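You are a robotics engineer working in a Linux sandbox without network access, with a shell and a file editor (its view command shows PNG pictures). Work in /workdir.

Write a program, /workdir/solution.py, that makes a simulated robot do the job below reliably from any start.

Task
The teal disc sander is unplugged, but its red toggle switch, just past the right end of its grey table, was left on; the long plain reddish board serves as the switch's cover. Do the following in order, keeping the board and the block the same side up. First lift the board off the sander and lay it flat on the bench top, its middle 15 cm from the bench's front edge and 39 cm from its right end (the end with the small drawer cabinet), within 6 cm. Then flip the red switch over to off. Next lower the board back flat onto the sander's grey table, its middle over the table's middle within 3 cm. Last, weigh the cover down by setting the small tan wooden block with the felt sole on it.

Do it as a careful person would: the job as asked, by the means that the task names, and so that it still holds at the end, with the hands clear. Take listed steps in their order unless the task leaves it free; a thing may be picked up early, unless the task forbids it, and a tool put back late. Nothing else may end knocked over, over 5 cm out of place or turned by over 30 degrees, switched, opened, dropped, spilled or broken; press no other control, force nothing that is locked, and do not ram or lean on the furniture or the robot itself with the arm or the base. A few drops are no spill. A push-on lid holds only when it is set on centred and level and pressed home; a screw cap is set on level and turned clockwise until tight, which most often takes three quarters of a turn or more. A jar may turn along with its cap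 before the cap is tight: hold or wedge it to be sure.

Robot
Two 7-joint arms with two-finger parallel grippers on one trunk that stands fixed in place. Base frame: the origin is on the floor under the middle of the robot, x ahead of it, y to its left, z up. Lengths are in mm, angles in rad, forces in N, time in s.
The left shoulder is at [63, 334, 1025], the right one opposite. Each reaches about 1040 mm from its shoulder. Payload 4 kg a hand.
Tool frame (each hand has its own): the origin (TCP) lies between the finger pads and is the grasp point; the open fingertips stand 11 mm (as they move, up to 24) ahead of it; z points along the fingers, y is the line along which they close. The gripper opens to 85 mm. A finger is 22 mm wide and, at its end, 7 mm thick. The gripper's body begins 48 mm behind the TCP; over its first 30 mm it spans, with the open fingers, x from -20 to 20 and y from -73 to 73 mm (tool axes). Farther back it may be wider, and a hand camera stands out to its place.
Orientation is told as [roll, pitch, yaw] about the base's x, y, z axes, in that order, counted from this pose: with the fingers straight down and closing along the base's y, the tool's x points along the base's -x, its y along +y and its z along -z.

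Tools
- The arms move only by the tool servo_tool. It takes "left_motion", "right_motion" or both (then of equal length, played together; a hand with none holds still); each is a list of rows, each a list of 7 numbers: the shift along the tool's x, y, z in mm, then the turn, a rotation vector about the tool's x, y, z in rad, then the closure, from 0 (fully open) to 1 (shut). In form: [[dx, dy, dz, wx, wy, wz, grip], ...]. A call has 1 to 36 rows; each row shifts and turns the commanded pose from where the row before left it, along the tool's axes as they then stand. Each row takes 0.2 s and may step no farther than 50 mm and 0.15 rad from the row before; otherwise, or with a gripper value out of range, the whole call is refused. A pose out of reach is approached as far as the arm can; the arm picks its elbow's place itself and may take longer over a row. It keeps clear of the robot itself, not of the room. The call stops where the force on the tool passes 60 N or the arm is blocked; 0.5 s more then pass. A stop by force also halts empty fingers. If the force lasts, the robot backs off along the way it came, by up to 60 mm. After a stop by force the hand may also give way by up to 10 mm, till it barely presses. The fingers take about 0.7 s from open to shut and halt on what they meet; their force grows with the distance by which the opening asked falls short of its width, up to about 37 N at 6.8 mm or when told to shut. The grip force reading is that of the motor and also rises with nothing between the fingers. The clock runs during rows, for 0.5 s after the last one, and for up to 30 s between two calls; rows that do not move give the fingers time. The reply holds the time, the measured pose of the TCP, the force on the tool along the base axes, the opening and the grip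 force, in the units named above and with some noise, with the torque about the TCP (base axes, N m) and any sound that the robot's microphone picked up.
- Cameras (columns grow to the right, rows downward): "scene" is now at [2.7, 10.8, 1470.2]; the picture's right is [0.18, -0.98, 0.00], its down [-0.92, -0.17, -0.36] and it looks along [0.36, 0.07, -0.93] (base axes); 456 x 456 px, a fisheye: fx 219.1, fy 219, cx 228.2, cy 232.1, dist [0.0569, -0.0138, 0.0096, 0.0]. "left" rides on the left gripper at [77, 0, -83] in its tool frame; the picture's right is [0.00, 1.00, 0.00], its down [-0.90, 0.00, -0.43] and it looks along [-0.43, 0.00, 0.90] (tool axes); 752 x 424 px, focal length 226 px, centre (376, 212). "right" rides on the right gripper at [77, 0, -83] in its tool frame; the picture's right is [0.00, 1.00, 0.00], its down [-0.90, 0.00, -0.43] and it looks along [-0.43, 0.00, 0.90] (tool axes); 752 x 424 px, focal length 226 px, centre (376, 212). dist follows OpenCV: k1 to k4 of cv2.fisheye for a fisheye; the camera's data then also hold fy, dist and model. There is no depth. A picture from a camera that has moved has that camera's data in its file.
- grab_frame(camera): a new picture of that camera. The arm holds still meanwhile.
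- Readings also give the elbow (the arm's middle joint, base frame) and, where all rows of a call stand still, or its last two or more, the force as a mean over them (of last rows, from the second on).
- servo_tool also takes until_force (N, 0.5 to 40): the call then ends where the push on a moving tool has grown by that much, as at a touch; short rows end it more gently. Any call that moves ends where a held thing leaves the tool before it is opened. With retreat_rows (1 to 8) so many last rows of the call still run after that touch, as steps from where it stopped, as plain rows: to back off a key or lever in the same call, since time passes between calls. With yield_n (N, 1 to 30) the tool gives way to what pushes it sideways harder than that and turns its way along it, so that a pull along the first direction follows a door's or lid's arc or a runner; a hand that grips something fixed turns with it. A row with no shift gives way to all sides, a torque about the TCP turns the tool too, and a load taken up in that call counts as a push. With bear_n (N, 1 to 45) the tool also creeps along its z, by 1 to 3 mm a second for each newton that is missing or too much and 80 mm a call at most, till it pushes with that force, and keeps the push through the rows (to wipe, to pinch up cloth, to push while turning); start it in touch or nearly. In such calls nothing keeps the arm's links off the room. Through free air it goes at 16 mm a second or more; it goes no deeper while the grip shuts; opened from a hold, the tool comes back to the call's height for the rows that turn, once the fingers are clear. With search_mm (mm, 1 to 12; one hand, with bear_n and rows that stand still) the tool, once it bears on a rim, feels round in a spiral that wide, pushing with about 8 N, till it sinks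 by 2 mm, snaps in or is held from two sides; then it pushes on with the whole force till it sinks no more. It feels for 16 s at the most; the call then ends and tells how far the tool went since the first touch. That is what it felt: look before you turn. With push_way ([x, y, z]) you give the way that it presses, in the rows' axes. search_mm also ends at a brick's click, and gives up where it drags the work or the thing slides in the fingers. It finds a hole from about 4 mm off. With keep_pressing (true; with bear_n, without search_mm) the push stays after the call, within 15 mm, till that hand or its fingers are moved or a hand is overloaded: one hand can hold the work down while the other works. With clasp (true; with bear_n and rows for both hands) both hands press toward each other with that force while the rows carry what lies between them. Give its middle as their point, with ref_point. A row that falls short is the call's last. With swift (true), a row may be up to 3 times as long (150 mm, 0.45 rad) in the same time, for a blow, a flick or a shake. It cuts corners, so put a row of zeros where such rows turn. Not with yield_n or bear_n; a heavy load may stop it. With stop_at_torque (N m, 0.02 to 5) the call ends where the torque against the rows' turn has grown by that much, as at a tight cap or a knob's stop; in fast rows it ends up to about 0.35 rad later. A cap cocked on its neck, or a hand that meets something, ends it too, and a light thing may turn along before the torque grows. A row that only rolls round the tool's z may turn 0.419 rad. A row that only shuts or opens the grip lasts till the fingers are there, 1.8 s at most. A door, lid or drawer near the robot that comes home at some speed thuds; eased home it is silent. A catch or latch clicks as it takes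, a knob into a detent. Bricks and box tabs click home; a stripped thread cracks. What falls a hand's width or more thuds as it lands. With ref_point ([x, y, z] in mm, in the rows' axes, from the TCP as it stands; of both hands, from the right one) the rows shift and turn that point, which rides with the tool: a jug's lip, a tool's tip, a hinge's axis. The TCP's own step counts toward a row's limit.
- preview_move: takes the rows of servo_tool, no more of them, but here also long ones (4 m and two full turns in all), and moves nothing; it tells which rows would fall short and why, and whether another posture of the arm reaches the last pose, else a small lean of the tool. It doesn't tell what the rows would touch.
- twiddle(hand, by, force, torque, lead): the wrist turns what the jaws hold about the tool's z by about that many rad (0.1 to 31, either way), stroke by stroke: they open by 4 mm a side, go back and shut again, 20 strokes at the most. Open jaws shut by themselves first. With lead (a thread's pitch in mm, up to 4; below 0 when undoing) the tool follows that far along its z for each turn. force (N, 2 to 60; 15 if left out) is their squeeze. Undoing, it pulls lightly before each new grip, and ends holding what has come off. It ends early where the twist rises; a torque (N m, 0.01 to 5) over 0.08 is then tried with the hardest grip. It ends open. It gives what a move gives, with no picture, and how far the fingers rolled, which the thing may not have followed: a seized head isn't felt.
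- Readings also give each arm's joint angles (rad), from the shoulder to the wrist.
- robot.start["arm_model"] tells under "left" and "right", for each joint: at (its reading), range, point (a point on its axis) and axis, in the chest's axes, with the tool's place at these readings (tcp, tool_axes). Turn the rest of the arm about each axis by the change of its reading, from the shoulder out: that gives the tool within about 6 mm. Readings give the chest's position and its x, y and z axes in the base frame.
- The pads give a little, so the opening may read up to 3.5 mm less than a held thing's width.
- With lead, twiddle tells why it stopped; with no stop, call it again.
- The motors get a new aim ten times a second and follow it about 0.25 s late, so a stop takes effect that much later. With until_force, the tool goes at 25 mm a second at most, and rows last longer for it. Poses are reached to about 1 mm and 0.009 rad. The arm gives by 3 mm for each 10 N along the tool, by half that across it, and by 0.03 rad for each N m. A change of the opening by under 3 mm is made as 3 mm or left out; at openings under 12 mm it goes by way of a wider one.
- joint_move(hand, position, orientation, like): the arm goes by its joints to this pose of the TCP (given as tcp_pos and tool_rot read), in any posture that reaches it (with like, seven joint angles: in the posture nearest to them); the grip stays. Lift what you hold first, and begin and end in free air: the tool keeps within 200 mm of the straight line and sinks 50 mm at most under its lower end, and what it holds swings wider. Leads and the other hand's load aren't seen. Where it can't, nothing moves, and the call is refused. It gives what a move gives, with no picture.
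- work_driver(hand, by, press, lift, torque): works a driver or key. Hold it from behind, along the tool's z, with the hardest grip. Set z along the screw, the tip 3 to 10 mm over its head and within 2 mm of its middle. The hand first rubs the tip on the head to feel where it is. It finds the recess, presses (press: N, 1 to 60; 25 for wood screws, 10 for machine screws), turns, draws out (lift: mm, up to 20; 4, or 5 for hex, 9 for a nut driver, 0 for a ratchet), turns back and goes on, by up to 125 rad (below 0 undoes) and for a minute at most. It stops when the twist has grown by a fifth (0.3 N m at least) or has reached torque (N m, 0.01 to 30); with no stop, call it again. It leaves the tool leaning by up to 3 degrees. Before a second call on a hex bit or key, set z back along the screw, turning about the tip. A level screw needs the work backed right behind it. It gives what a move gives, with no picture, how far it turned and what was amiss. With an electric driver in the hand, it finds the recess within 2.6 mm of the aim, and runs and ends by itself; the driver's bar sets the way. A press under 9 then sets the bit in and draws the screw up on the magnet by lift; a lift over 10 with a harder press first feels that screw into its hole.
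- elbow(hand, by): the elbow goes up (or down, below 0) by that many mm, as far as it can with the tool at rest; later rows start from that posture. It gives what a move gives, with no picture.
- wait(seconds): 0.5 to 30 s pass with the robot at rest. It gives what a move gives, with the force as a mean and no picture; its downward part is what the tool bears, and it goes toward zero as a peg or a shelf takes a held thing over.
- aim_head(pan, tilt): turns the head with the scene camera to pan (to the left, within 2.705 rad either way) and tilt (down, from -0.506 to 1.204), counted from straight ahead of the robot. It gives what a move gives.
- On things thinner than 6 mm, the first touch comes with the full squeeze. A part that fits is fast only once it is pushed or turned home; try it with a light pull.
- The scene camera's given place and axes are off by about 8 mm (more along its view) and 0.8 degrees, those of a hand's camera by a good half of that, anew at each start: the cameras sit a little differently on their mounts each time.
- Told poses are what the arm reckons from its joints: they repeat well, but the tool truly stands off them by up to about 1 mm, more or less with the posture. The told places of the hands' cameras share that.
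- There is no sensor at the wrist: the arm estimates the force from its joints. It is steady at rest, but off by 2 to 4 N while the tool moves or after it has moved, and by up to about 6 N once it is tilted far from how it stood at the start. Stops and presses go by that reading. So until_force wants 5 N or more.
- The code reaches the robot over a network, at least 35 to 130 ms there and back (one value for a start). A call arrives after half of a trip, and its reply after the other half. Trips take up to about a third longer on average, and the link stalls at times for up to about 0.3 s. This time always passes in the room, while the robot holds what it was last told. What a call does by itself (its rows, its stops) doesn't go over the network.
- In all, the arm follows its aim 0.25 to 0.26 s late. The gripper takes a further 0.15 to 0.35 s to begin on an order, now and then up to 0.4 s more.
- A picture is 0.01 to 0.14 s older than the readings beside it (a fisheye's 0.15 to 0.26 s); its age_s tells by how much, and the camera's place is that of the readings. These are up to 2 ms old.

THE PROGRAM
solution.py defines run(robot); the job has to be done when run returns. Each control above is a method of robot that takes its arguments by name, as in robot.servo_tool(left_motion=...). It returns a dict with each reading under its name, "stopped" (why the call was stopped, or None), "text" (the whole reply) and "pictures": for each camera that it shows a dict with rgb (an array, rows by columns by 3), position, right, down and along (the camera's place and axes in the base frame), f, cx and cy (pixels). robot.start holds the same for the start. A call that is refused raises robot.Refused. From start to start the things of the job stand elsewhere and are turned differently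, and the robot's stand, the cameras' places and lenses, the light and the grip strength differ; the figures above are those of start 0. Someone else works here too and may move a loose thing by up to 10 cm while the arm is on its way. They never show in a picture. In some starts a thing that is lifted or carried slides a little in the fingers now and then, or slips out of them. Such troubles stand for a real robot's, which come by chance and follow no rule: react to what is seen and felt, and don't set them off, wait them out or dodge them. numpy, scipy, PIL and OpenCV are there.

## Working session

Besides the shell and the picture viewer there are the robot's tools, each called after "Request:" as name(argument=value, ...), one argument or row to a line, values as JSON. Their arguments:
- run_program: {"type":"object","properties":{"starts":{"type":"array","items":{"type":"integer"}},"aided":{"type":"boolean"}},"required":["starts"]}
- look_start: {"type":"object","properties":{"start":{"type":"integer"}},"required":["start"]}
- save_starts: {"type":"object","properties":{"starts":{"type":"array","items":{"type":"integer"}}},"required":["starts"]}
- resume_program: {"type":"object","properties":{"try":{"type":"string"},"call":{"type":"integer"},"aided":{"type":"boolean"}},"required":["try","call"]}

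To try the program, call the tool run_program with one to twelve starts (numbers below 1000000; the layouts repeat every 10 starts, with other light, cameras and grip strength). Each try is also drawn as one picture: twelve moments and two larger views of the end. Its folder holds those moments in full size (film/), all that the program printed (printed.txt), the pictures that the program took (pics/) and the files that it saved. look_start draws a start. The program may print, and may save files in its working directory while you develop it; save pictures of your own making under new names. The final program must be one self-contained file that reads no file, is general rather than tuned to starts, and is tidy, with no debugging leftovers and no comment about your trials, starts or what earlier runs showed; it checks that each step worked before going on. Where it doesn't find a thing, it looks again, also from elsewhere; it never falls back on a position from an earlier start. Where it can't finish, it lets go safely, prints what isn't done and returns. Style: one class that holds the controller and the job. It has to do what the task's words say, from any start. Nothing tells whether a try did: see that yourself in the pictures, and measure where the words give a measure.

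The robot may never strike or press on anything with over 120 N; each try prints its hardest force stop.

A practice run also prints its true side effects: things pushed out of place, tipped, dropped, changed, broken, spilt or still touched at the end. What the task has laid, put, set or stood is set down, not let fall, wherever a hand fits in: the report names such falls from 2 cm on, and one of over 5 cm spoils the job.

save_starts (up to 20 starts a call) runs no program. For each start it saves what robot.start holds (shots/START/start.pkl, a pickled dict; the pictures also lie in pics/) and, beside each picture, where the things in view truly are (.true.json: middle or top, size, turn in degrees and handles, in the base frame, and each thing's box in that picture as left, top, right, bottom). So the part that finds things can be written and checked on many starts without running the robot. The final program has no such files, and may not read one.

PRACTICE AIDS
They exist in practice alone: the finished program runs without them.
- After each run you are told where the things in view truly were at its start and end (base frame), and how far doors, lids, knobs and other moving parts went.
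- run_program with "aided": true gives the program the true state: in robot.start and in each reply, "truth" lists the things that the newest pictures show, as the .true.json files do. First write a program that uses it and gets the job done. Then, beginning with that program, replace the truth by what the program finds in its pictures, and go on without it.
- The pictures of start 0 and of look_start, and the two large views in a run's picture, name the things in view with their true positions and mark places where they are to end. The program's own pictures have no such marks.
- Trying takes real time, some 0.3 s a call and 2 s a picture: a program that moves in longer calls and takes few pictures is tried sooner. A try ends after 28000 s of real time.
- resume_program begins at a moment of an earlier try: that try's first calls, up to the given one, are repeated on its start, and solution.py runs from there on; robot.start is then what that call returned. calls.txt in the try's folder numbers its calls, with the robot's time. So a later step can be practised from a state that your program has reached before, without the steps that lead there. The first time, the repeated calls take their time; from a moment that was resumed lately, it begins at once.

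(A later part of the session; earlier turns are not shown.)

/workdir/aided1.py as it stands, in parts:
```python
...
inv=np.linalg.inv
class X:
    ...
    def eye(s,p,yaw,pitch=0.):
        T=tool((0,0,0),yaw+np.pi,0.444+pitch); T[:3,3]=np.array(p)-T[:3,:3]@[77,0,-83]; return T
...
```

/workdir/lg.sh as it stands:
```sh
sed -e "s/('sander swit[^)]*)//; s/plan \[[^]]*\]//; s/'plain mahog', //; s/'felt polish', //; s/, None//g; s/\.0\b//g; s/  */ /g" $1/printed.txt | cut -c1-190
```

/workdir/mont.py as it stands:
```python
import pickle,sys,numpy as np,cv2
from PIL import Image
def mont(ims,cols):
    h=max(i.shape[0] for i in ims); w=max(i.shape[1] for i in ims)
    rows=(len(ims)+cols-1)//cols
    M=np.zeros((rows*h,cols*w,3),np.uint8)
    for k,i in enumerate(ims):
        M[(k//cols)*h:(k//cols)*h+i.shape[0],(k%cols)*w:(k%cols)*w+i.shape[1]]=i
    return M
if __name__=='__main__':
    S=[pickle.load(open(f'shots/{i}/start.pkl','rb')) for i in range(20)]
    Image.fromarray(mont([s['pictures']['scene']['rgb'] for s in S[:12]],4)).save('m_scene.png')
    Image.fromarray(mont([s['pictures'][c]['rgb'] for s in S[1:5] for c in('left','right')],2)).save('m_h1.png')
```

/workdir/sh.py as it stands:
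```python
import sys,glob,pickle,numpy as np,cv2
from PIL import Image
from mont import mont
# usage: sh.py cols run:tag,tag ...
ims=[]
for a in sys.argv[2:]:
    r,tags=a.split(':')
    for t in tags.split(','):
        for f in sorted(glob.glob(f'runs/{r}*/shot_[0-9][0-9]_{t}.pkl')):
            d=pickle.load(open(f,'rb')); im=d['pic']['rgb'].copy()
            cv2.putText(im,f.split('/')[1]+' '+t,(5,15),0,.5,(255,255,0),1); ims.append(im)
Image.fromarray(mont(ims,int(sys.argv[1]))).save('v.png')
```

```bash
cd /workdir; sh lg.sh runs/005_start1 | sed -e 's/ j \[[^]]*\]//' | sed -n '20,64p' | cut -c1-150; echo; sh lg.sh runs/005_start3 | sed -e 's/ j \[[^]]*\]//' | sed -n '8,62p' | cut -c1-150
```

```text
 shot low [([122, -700, 910], -104, 0), ([656, -279, 894], 134, 0), ]
 42.1 go right [ 16. -672. 895.] e [ 0.3 -0.8 5.9] 0.005 F [1.1, -0.5, -1.1] w 60 stopped in row 11 (right hand): the force on the tool changed by as 
 grip 0 85.3 0.1 [1.1, -0.7, -1.9]
 shot released [([121, -700, 886], -105, 0), ([656, -279, 894], 134, 0), ]
 45.3 go right [ 16. -672. 1021.] e [0.5 0. 0.5] 0.002 F [1, -0.4, -0.1] w 85.3 
 shot above [([121, -700, 886], -105, 0), ([656, -279, 894], 134, 0), ]
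 46.7 go right [ 16. -672. 1171.] e [0.6 0.4 0. ] 0.003 F [1.3, -0.6, 0] w 85.3 
 54.5 fly right [ 160. -541. 1222.] e [-0.1 -0. -0.1] 0.006 F [0.5, -1.3, -2.7] w 85.3 
 shot over2 [([121, -700, 886], -105, 0), ([656, -279, 894], 134, 0), ]
 55.8 go right [ 181. -577. 1122.] e [0.1 0.7 0.1] 0.007 F [1.3, -2.2, -1.3] w 85.3 
 shot near [([121, -700, 886], -105, 0), ([656, -279, 894], 134, 0), ]
 grip 1 0 34.8 [1, -2.6, -1.7]
 61 go right [ 221. -613. 1094.] e [-0.2 -0.2 -0.4] 0.006 F [0.4, -0.1, -1.9] w 0 
 shot sw_hi [([121, -700, 886], -105, 0), ([656, -279, 894], 134, 0), ]
 62.2 go right [ 271. -662. 1044.] e [ 0.5 -0.4 0.1] 0.01 F [1.2, -0.6, 0.2] w 0 
 shot sw_hover [([121, -700, 886], -105, 0), ([656, -279, 894], 134, 0), ]
 65.1 go right [ 271. -662. 990.] e [-0.8 -0.5 -0. ] 0.005 F [-1.3, -0.9, -0.6] w 0 
 66.4 go right [ 261. -652. 990.] e [ 3.3 -3.9 4.1] 0.016 F [5.9, -5.5, 6.3] w 0 
 15.1
 SOUND heard: click
 67.8 go right [ 254. -645. 990.] e [-3.4 3.7 -4.1] 0.01 F [-0.9, 0.7, -0.6] w 0 
 -24
 68.8 go right [ 248. -640. 990.] e [0.5 0.3 0.6] 0.007 F [-0.4, 0.9, -0.1] w 0 
 -24
 70 go right [ 253. -644. 1044.] e [ 0.2 -0.5 -0. ] 0.011 F [0.6, -0.6, -1.2] w 0 
 shot sw_done [([121, -700, 886], -105, 0), ([656, -279, 894], 134, 0), ]
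 grip 0 84.7 0.2 [0.6, -0.6, -1]
 73 go right [ 221. -613. 1094.] e [-0.7 0.5 0.2] 0.008 F [-1.2, 0.4, -1] w 84.7 
 76.1 go right [ 181. -577. 1122.] e [ 0.1 -0.1 -0.2] 0.004 F [0.3, -1.7, 0.1] w 84.7 
 shot near2 [([121, -700, 886], -105, 0), ([656, -279, 894], 134, 0), ]
 77.6 go right [ 89. -669. 1172.] e [-0.9 -1. 1.2] 0.004 F [-0.5, -2.4, -1.2] w 84.7 
 shot board2 [([121, -700, 886], -105, 0), ([656, -279, 894], 134, 0), ]
 82.4 go right [ 17. -672. 1101.] e [ 0.2 0.9 -0.1] 0.007 F [-0.2, 1.3, 0] w 84.7 
 83.8 go right [ 17. -672. 971.] e [ 0.1 -0.9 -0.3] 0.006 F [0, 0.4, -1.1] w 84.7 
 shot hover2 [([121, -700, 886], -105, 0), ([656, -279, 894], 134, 0), ]
 84.8 go right [ 17. -672. 921.] e [ 0.1 -0.5 0.7] 0 F [0.1, -1, -1.3] w 84.7 
 86.4 go right [ 17. -672. 901.] e [ 0.2 -0.7 1.3] 0.005 F [-0.3, 0.7, 2.7] w 85.3 
 grip 1 0 34.2 [0.1, -0.5, 2.9]
 shot gripped2 [([68, -717, 886], -105, 0), ([656, -279, 894], 134, 0), ]
 89.3 go right [ 17. -672. 921.] e [-0.5 0.3 -0.2] 0.004 F [0.8, -1.2, -2.4] w 0 
 shot lifted2 [([68, -717, 886], -105, 0), ([656, -279, 894], 134, 0), ]
 95.7 go right [ 235. -599. 1056.] e [ 0.6 0.5 -0.8] 0.008 F [-0.3, 0.1, 0.8] w 0 
 shot low2 [([68, -717, 886], -105, 0), ([656, -279, 894], 134, 0), ]
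 98.5 go right [ 235. -599. 1025.] e [-0.5 -0.8 8.9] 0.005 F [-1, -0.5, 0.4] w 0 stopped in row 11 (right hand): the force on the tool changed by as
 grip 0 84.7 0 [-1.5, -0.4, -0.6]

 20.9 go left [ 556. 174. 1142.] e [-0.5 -0.2 -0.3] 0.004 F [0.9, -2, 1.2] w 85 
 24.1 go left [ 580. 198. 1120.] e [-0. 0.4 0.3] 0 F [1.6, -0.4, -0.1] w 85 
 25.1 go left [ 547. 255. 1081.] e [ 0.2 -0.5 0.5] 0.003 F [2, 0, 0.9] w 85 
 shot hover [([471, 331, 1016], 45, 0), ([193, 605, 894], -36, 0), ]
 26 go left [ 547. 255. 1051.] e [ 0. 0.5 -0.3] 0.005 F [2.1, -0.2, 0.1] w 85 
 27.4 go left [ 547. 255. 1031.] e [ 0.2 0.3 -0.5] 0.006 F [2.7, -0.8, 1.6] w 85 
 shot atgrip [([471, 331, 1016], 45, 0), ([193, 605, 894], -36, 0), ]
 grip 1 59.8 44.7 [1.7, -0.1, 2.4]
 shot gripped [([471, 331, 1016], 45, 0), ([193, 605, 894], -36, 0), ]
 31.4 go left [ 560. 267. 1056.] e [0.1 0.7 0. ] 0.006 F [1.4, -0.8, -1.2] w 59.8 
 shot lifted [([484, 344, 1041], 45, 0), ([193, 605, 894], -36, 0), ]
 34.2 go left [637. 51. 926.] e [ 43.9 76.4 130.6] 1.047 F [1.1, -1.2, -1.1] w 59.8 
 shot low [([605, 203, 1041], 45, 0), ([193, 605, 894], -36, 0), ]
 41.5 go left [637. 51. 895.] e [18.5 35.2 78.7] 0.588 F [-0.5, -1.5, -0.8] w 61.6 stopped in row 33 (left hand): the force on the tool changed by as
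 grip 0 85 0 [1.6, 0.3, 1.8]
 shot released [([626, 179, 958], 27, 27), ([193, 605, 894], -36, 0), ]
 44.8 go left [ 637. 51. 1021.] e [-0.4 -0.8 0.2] 0.005 F [0.7, -0.5, 1] w 85 
 shot above [([626, 179, 958], 27, 27), ([193, 605, 894], -36, 0), ]
 46.2 go left [ 637. 51. 1171.] e [ 1.8 1.2 -89.9] 0.015 F [1.1, -0.1, 1.4] w 85 
 54.6 fly left [ 506. 195. 1222.] e [0.2 0.1 0.5] 0.005 F [2.4, -0.1, 1] w 85 
 shot over2 [([626, 179, 958], 27, 27), ([193, 605, 894], -36, 0), ]
 55.8 go left [ 542. 216. 1122.] e [-0.5 0. -0.8] 0.007 F [2.6, -1.6, 1.2] w 85 
 shot near [([626, 179, 958], 27, 27), ([193, 605, 894], -36, 0), ]
 grip 1 0 36.4 [2.2, -1.4, 1]
 61 go left [ 578. 256. 1094.] e [-0. -0.3 0.2] 0.007 F [1, -1.1, 0.7] w 0 
 shot sw_hi [([626, 179, 958], 27, 27), ([193, 605, 894], -36, 0), ]
 62.3 go left [ 627. 306. 1044.] e [ 1.4 0.1 -0.1] 0.001 F [2.3, 0, 0.6] w 0 
 shot sw_hover [([626, 179, 958], 27, 27), ([193, 605, 894], -36, 0), ]
 65.2 go left [627. 306. 990.] e [ 0.3 -0.7 4.9] 0.007 F [2.9, -2.4, 7.1] w 0 
 66.5 go left [617. 296. 990.] e [6.3 5. 5.5] 0.02 F [15.4, 4.2, 13.4] w 0 
 21.9
 SOUND heard: click
 68.1 go left [610. 289. 990.] e [-0.8 -5.1 5.9] 0.009 F [13.9, -1.7, 23.4] w 0 
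 -24
 69.2 go left [605. 283. 990.] e [ 3. -1.4 6.1] 0.007 F [19.7, -3, 30.4] w 0 
 -24
 70.3 go left [ 609. 288. 1044.] e [ -9. 2. -21.5] 0.018 F [1.1, -1.2, -0.6] w 0 
 shot sw_done [([610, 162, 958], 29, 27), ([193, 605, 894], -36, 0), ]
 grip 0 85 0.1 [1.5, -1, -0.1]
 73.4 go left [ 578. 256. 1094.] e [ 0.3 -0.8 0.1] 0.003 F [2.6, -1.4, -0.7] w 85 
 76.5 go left [ 542. 216. 1122.] e [ 0.1 1.4 -0.3] 0.008 F [2.4, -0.7, 0.1] w 85 
 shot near2 [([599, 140, 956], 34, 26), ([193, 605, 894], -36, 0), ]
 78.1 go left [ 634. 124. 1172.] e [-0. -1.5 0.5] 0.004 F [0.8, -1.3, 1.4] w 85 
 shot board2 [([599, 140, 956], 34, 26), ([193, 605, 894], -36, 0), ]
 80.3 go left [ 659. 50. 1171.] e [-12.7 34.8 -0.2] 0.865 F [1.6, -0.1, 0] w 85 
 84.2 go left [ 659. 50. 1041.] e [-0.8 1. -1.3] 0.007 F [1.1, -0.5, 1.3] w 85 
 shot hover2 [([599, 140, 956], 34, 26), ([193, 605, 894], -36, 0), ]
 85.3 go left [659. 50. 991.] e [ 0.1 -1.3 1.9] 0.007 F [0.4, -0.3, -0.4] w 85 
 86.9 go left [659. 50. 971.] e [ 0.2 0. -0.2] 0.007 F [2, -0.7, 1] w 85 
 grip 1 0 34.5 [2, -0.7, 1]
 shot gripped2 [([599, 140, 956], 34, 26), ([193, 605, 894], -36, 0), ]
 89.9 go left [659. 50. 991.] e [-0.5 0. 0.3] 0.007 F [1.6, -1.2, -1.4] w 0 
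 shot lifted2 [([599, 140, 956], 34, 26), ([193, 605, 894], -36, 0), ]
 93.3 go left [ 564. 270. 1056.] e [ 84.1 -217.8 -0.9] 0.93 F [0.8, -0.2, 0] w 0 
 shot low2 [([599, 140, 956], 34, 26), ([193, 605, 894], -36, 0), ]
```

```bash
cd /workdir; cat > data.py <<'E'
import pickle,glob,json,numpy as np,cv2
from scipy.spatial.transform import Rotation as Rot
def pose(p=(0,0,0),R=np.eye(3)):
    T=np.eye(4);T[:3,:3]=R;T[:3,3]=p;return T
def turn(x=0.,y=0.,z=0.): return Rot.from_euler('xyz',[x,y,z]).as_matrix()
def tp(t): return pose(t.get('centre',t.get('top')),turn(z=np.radians(t.get('yaw',0))))
def proj(p,P):
    P=np.asarray(P,float)-p['position']; z=P@p['along']
    return np.stack([p['cx']+p['f']*(P@p['right'])/z,p['cy']+p['f']*(P@p['down'])/z],-1)
def ap(T,P): return np.asarray(P,float)@T[:3,:3].T+T[:3,3]
def start(i):
    s=pickle.load(open(f'shots/{i}/start.pkl','rb')); tr={}
    for f in glob.glob(f'shots/{i}/pics/*.true.json'):
        for t in json.load(open(f))['things']: tr[t['name']]=t
    return s,tr
def shots(pat,tag='*'):
    for f in sorted(glob.glob(f'runs/{pat}/shot_[0-9][0-9]_{tag}.pkl')+glob.glob(f'runs/{pat}/shot_[0-9][0-9][0-9]_{tag}.pkl')):
        d=pickle.load(open(f,'rb')); d['file']=f; yield d
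E
cat > col.py <<'E'
from data import *
def feat(p,P):
    im=np.log(cv2.GaussianBlur(p['rgb'].astype(np.float32),(0,0),1)+4)
    q=proj(p,P).round().astype(int); ok=(q[:,0]>=0)&(q[:,0]<752)&(q[:,1]>=0)&(q[:,1]<424)
    if ok.sum()<3: return np.full(3,np.nan)
    c=im[q[ok,1],q[ok,0]]
    return np.median(np.c_[c[:,0]-c[:,1],c[:,1]-c[:,2],c[:,1]],0)
def grid(a,b,z,n=7): return np.array([(x,y,z) for x in np.linspace(*a,n) for y in np.linspace(*b,n)])
for tag in('over','near','blk_far','blk_near','blk_hover'):
  for d in shots('00*',tag):
    p=d['pic'];t=d['truth'];S=tp(t['sander table'])
    L=tp(t['felt polishing block'])
    be=feat(p,ap(S,grid((-150,100),(-500,-200),-130))) if 'blk' not in tag else feat(p,ap(L,grid((-60,60),(-60,60),-14)))
    o={'bench':be}
    if 'blk' not in tag:
        o['board']=feat(p,ap(tp(t['plain mahogany board']),grid((-20,20),(-140,140),6)))-be
        o['table']=feat(p,ap(S,grid((-40,40),(-85,85),0)))-be
        o['disc']=feat(p,ap(S,grid((60,60),(-30,30),45)))-be
        o['teal']=feat(p,ap(S,grid((120,180),(-20,20),65)))-be
        if tag=='near':o['knob']=feat(p,ap(S,grid((42,46),(-124,-120),-36)))-be
    else:
        o['block']=feat(p,ap(L,grid((-22,22),(-13,13),14)))-be
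        o['tin']=feat(p,ap(tp(t['wax tin']),grid((-22,22),(-22,22),14)))-be
    print(d['file'][5:16],tag,' '.join(k+' %.2f %.2f %.2f|'%tuple(v) for k,v in o.items()))
E
python3 col.py; python3 sh.py 2 005_start0:blk_near,near 005_start1/:blk_near,near 005_start3:blk_near 005_start17:blk_far
```

```text
004_start7/ over bench 0.14 0.30 4.88| board 0.19 -0.00 -0.10| table -0.11 -0.22 0.18| disc 0.47 0.05 -1.01| teal -0.52 -0.24 -0.33|
005_start0/ over bench 0.17 0.29 4.85| board 0.17 -0.00 -0.04| table -0.06 -0.19 0.21| disc 0.41 0.04 -0.82| teal -0.54 -0.25 -0.34|
005_start1/ over bench 0.11 0.28 4.88| board 0.19 -0.01 -0.06| table 0.17 -0.03 -0.00| disc 0.47 0.05 -0.83| teal -0.53 -0.24 -0.24|
005_start17 over bench 0.16 0.27 4.99| board 0.18 -0.01 -0.08| table 0.16 -0.03 -0.01| disc 0.47 0.06 -0.80| teal -0.54 -0.25 -0.24|
005_start3/ over bench 0.08 0.26 4.91| board 0.18 -0.00 -0.06| table 0.17 -0.01 -0.02| disc 0.44 0.06 -0.99| teal -0.53 -0.24 -0.22|
004_start7/ near bench 0.15 0.30 4.86| board 0.19 0.01 -0.35| table -0.13 -0.23 0.22| disc 0.43 0.03 -0.98| teal -0.56 -0.25 -0.73| knob 0.78 0.04 -1.32|
005_start0/ near bench 0.17 0.29 4.89| board 0.19 0.01 -0.33| table -0.14 -0.23 0.38| disc 0.42 0.03 -0.83| teal -0.54 -0.25 -0.24| knob 1.07 -0.11 -0.98|
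005_start1/ near bench 0.12 0.29 4.77| board 0.18 0.00 -0.28| table -0.14 -0.23 0.44| disc 0.44 0.03 -0.80| teal -0.55 -0.25 -0.32| knob 0.82 -0.18 -0.67|
005_start17 near bench 0.17 0.27 4.80| board 0.18 0.00 -0.33| table -0.14 -0.23 0.43| disc 0.47 0.05 -0.84| teal -0.51 -0.25 -0.06| knob 0.68 -0.18 -0.94|
005_start3/ near bench 0.09 0.26 4.90| board 0.19 0.02 -0.32| table -0.13 -0.22 0.40| disc 0.41 0.06 -0.95| teal -0.50 -0.25 -0.18| knob 0.20 0.02 -0.23|
004_start7/ blk_far bench 0.13 0.27 5.03| block 0.05 0.12 0.10| tin 0.04 0.21 0.04|
005_start0/ blk_far bench 0.13 0.24 5.05| block 0.05 0.13 -0.00| tin 0.04 0.19 0.01|
005_start1/ blk_far bench 0.13 0.28 5.01| block 0.05 0.12 0.05| tin 0.03 0.20 0.04|
005_start17 blk_far bench 0.13 0.25 5.01| block 0.04 0.10 -0.30| tin 0.05 0.23 0.02|
005_start3/ blk_far bench 0.07 0.23 5.10| block 0.05 0.12 -0.03| tin 0.05 0.23 0.06|
004_start7/ blk_near bench 0.13 0.26 5.05| block 0.05 0.11 -0.02| tin 0.07 0.38 -0.02|
005_start0/ blk_near bench 0.12 0.23 4.97| block 0.04 0.07 0.02| tin 0.06 0.32 0.01|
005_start1/ blk_near bench 0.11 0.26 4.94| block 0.05 0.06 -0.00| tin 0.07 0.35 -0.01|
005_start17 blk_near bench 0.13 0.24 5.07| block 0.05 0.11 0.01| tin 0.07 0.37 -0.02|
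005_start3/ blk_near bench 0.07 0.23 5.08| block 0.04 0.08 -0.03| tin 0.07 0.35 0.11|
004_start7/ blk_hover bench 0.13 0.28 4.85| block 0.05 0.09 -0.07| tin 0.07 0.41 0.17|
005_start0/ blk_hover bench 0.12 0.23 5.02| block 0.05 0.10 -0.08| tin 0.06 0.36 0.08|
005_start1/ blk_hover bench 0.13 0.27 4.90| block 0.03 0.07 -0.05| tin 0.03 0.22 -0.92|
005_start17 blk_hover bench 0.13 0.25 5.01| block 0.04 0.09 0.10| tin 0.06 0.36 0.06|
005_start3/ blk_hover bench 0.09 0.25 4.90| block 0.06 0.12 -0.21| tin 0.07 0.38 0.21|
```

View /workdir/v.png

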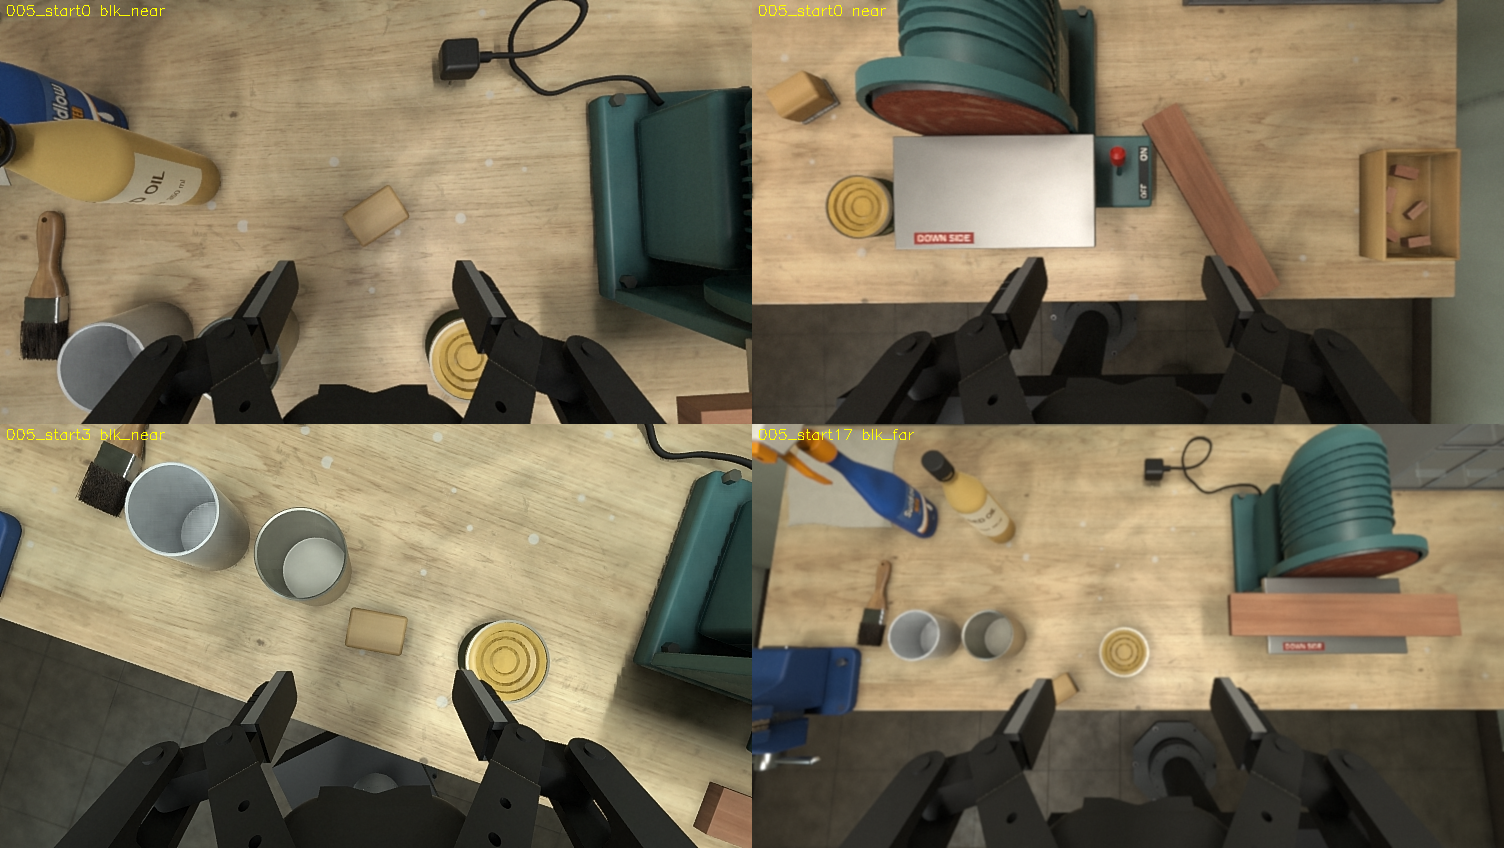

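```bash
cd /workdir; cat > cm.py <<'E'
from data import *
from mont import mont
from PIL import Image
import sys
def chroma(rgb,s=1.2):
    im=np.log(cv2.GaussianBlur(rgb.astype(np.float32),(0,0),s)+4)
    c=np.dstack([im[...,0]-im[...,1],im[...,1]-im[...,2],im[...,1]])
    m=(c[...,2]>4.5)&(c[...,1]>.08)&(c[...,0]>-.05)
    return c-np.median(c[m],0)
ims=[]
for pat,tag in (('005_start0','blk_near'),('005_start1','blk_near'),('005_start17','blk_far'),('004_start7','blk_hover')):
    d=next(shots(pat,tag)); c=chroma(d['pic']['rgb'])
    v=np.dstack([128+c[...,0]*900,128+c[...,1]*600,128-c[...,1]*300]).clip(0,255).astype(np.uint8)
    v[c[...,2]<-1.2]=0
    ims.append(v)
Image.fromarray(mont(ims,2)).save('v.png')
E
python3 cm.py
```

```text
(no output)
```

View /workdir/v.png

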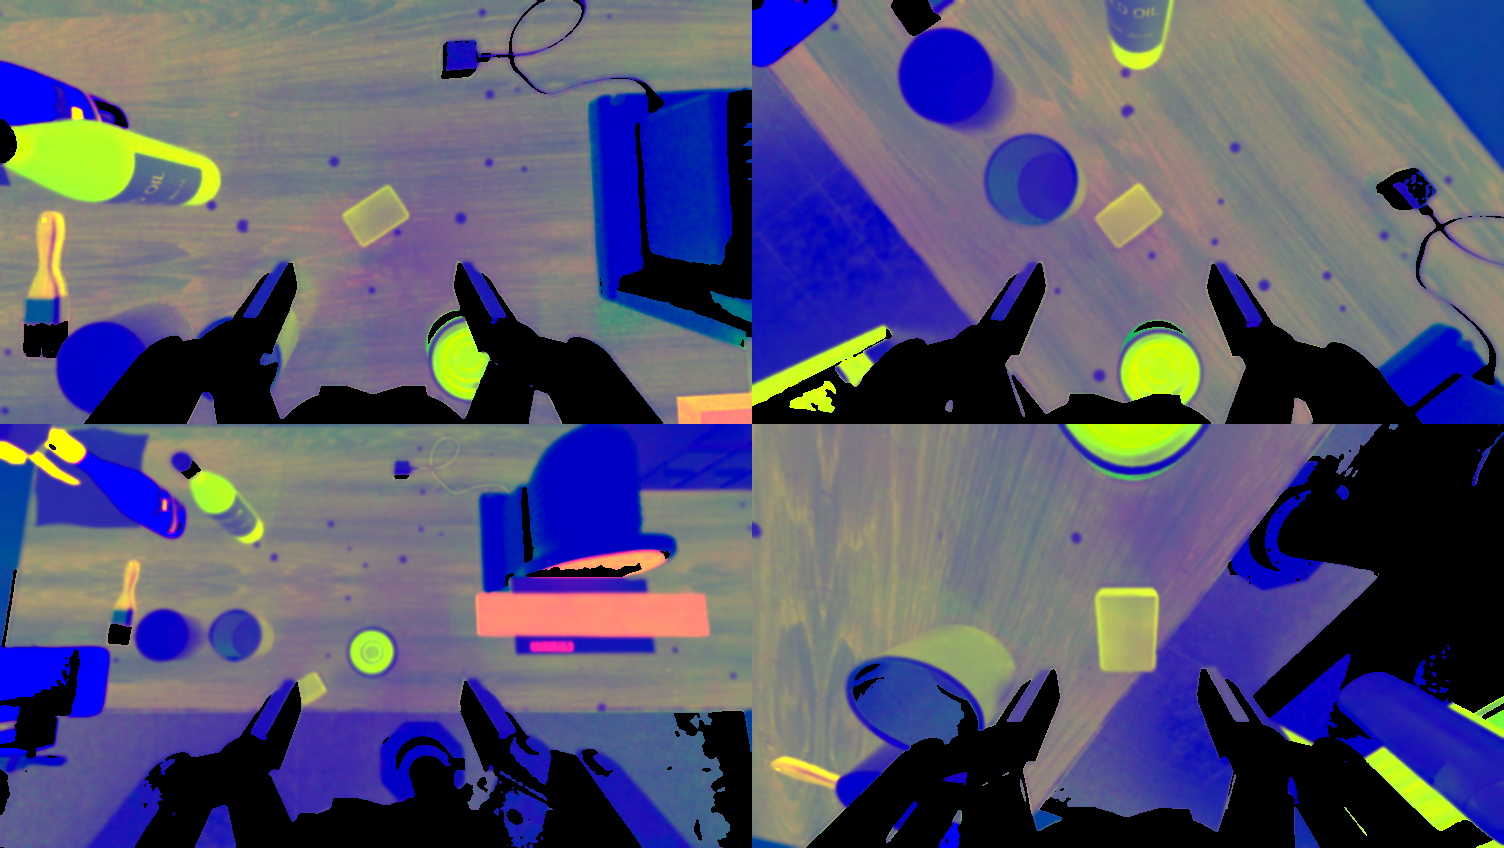

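```bash
cd /workdir; cat > geo.py <<'E'
from data import *
from PIL import Image
from mont import mont
import itertools
from scipy.optimize import least_squares
DOWN=np.diag([-1.,1.,-1.])
def box(lo,hi): return np.array(list(itertools.product(*zip(lo,hi))),float)
def drawbox(im,p,T,lo,hi,col,k):
    P=box(lo,hi); q=(proj(p,ap(T,P))+.5)*k-.5
    for i in range(8):
        for j in range(i):
            if bin(i^j).count('1')==1: cv2.line(im,tuple((q[i]*16).astype(int)),tuple((q[j]*16).astype(int)),col,1,cv2.LINE_AA,4)
def ring(im,p,T,u,r,col,k):
    a=np.linspace(0,np.pi*2,60); q=(proj(p,ap(T,np.c_[a*0+u,r*np.cos(a),5+r*np.sin(a)]))+.5)*k-.5
    cv2.polylines(im,[(q*16).astype(np.int32)],False,col,1,cv2.LINE_AA,4)
def parts(w):
    tip=np.interp(w,[0,42,60,72,85],[24,22.4,19.2,15.5,11]); out=[]
    for s in(1,-1):
        out.append([(x,s*y,z) for x in(-11,11) for y,z in((w/2,tip),(w/2+7.5,tip),(w/2,tip-38),(w/2+14,tip-38))])
        out.append([(x,s*y,z) for x in(-20,20) for y,z in((w/2+1,tip-40),(w/2+30,tip-46),(58+w/6,-85),(5,-80))])
    out.append(box((-30,-38,-66),(30,38,-75)))
    return out
ims=[]
for pat,tag in (('005_start0','near'),('005_start0','sw_hi'),('005_start0','blk_far'),('005_start0','gripped')):
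    d=next(shots(pat,tag)); p=d['pic']; S=tp(d['truth']['sander table']); k=1
    im=p['rgb'].copy()
    drawbox(im,p,S,(-50,-95,-8),(56,95,0),(255,255,0),k)
    drawbox(im,p,S,(-20,-165,-130),(70,-95,-70),(255,0,255),k)
    drawbox(im,p,S,(-20,-110,-130),(230,110,-105),(0,255,0),k)
    ring(im,p,S,56,87,(0,255,255),k); ring(im,p,S,85,87,(0,255,255),k); ring(im,p,S,230,70,(0,255,255),k)
    drawbox(im,p,S,(240,-570,-130),(400,-240,130),(255,0,0),k)
    h=d['cam']; H=pose(d['st'][h+'_tcp_pos'],turn(*d['st'][h+'_tool_rot'])@DOWN)
    for P in parts(d['st'][h+'_grip_width']):
        cv2.polylines(im,[cv2.convexHull(proj(p,ap(H,P)).astype(np.int32))],True,(255,128,0),1)
    ims.append(im)
    print(np.round(np.linalg.inv(H)@pose(p['position'],np.c_[p['right'],p['down'],p['along']]),3)[:3].tolist(),p['f'],p['cx'],p['cy'])
Image.fromarray(mont(ims,2)).save('v.png')
E
python3 geo.py
```

```text
Traceback (most recent call last):
  File "/workdir/geo.py", line 32, in <module>
    h=d['cam']; H=pose(d['st'][h+'_tcp_pos'],turn(*d['st'][h+'_tool_rot'])@DOWN)
                       ~~~~~~~^^^^^^^^^^^^^^
KeyError: 'right_tcp_pos'
```

View /workdir/v.png

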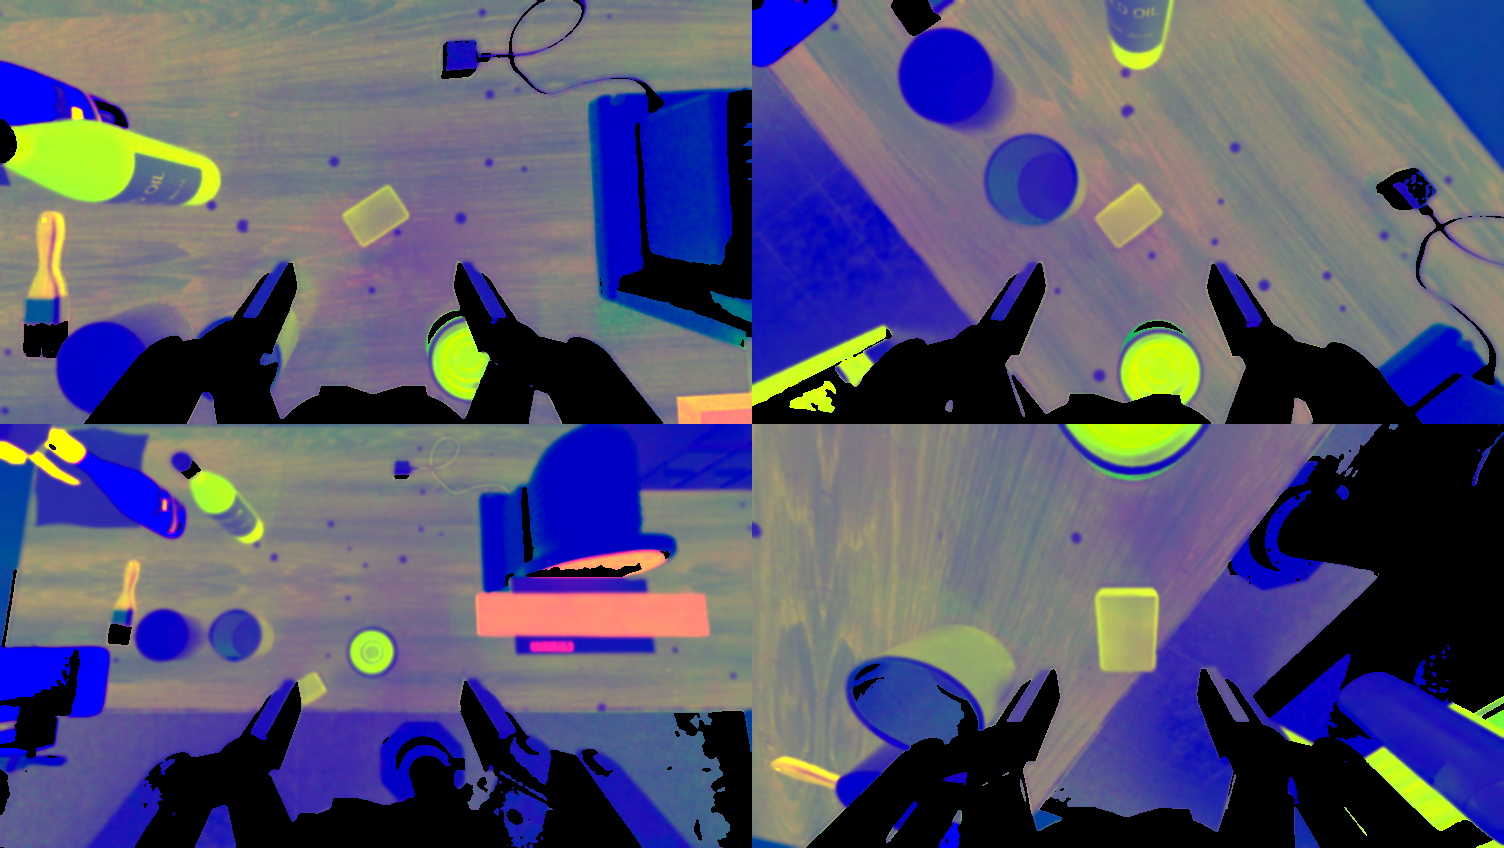

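```bash
cd /workdir; python3 - <<'E'
from data import *
DOWN=np.diag([-1.,1.,-1.])
d=next(shots('005_start0','near')); print({k:v for k,v in d['st'].items() if k!='truth'})
for i in (0,1,2,3,7,17):
    s,_=start(i)
    for h in('left','right'):
        p=s['pictures'][h]; H=pose(s[h+'_tcp_pos'],turn(*s[h+'_tool_rot'])@DOWN)
        M=np.linalg.inv(H)@pose(p['position'],np.c_[p['right'],p['down'],p['along']])
        print(i,h,M[:3,3].round(1),M[:3,2].round(3),M[:3,0].round(3),p['f'],p['cx'],p['cy'])
E
python3 - <<'E'
s=open('/workdir/geo.py').read()
s=s.replace("H=pose(d['st'][h+'_tcp_pos'],turn(*d['st'][h+'_tool_rot'])@DOWN)","H=pose(p['position'],np.c_[p['right'],p['down'],p['along']])@np.linalg.inv(pose((77,0,-83),np.c_[[0,1,0],[-.903,0,-.4297],[-.4297,0,.903]]))")
s=s.replace("d['st'][h+'_grip_width']","{'sw_hi':0,'gripped':60}.get(tag,85)")
s=s.replace("    print(np.round","    #print(np.round")
open('/workdir/geo.py','w').write(s)
E
python3 geo.py
```

```text
{'stopped': None, 'text': 'taken', 'taken': ''}
0 left [ 76.6  -0.5 -83.1] [-0.429  0.002  0.903] [ 0.002  1.    -0.001] 225.9 376.0 212.0
0 right [ 76.7  -1.3 -83.1] [-0.429  0.002  0.903] [ 0.001  1.    -0.002] 225.9 376.0 212.0
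1 left [ 76.5  -0.5 -83.2] [-0.432 -0.001  0.902] [-0.     1.     0.001] 225.9 376.0 212.0
1 right [ 76.9  -0.7 -82.8] [-0.433 -0.     0.902] [0.001 1.    0.001] 225.9 376.0 212.0
2 left [ 76.7   0.3 -83.4] [-0.429  0.001  0.903] [-0.     1.    -0.001] 225.9 376.0 212.0
2 right [ 76.1   0.5 -83. ] [-0.429 -0.     0.903] [0. 1. 0.] 225.9 376.0 212.0
3 left [ 77.1   0.6 -83.2] [-0.431  0.001  0.903] [-0.     1.    -0.002] 225.9 376.0 212.0
3 right [ 76.5   0.8 -83.3] [-0.431 -0.     0.903] [-0.001  1.    -0.   ] 225.9 376.0 212.0
7 left [ 76.7   0.  -83.1] [-0.431  0.001  0.902] [ 0.002  1.    -0.001] 225.9 376.0 212.0
7 right [ 76.1  -0.1 -82.9] [-0.431  0.002  0.902] [ 0.     1.    -0.002] 225.9 376.0 212.0
17 left [ 76.9   0.6 -83.2] [-0.43  -0.001  0.903] [-0.     1.     0.001] 225.9 376.0 212.0
17 right [ 76.6   0.8 -82.8] [-0.431 -0.001  0.903] [0.    1.    0.002] 225.9 376.0 212.0
```

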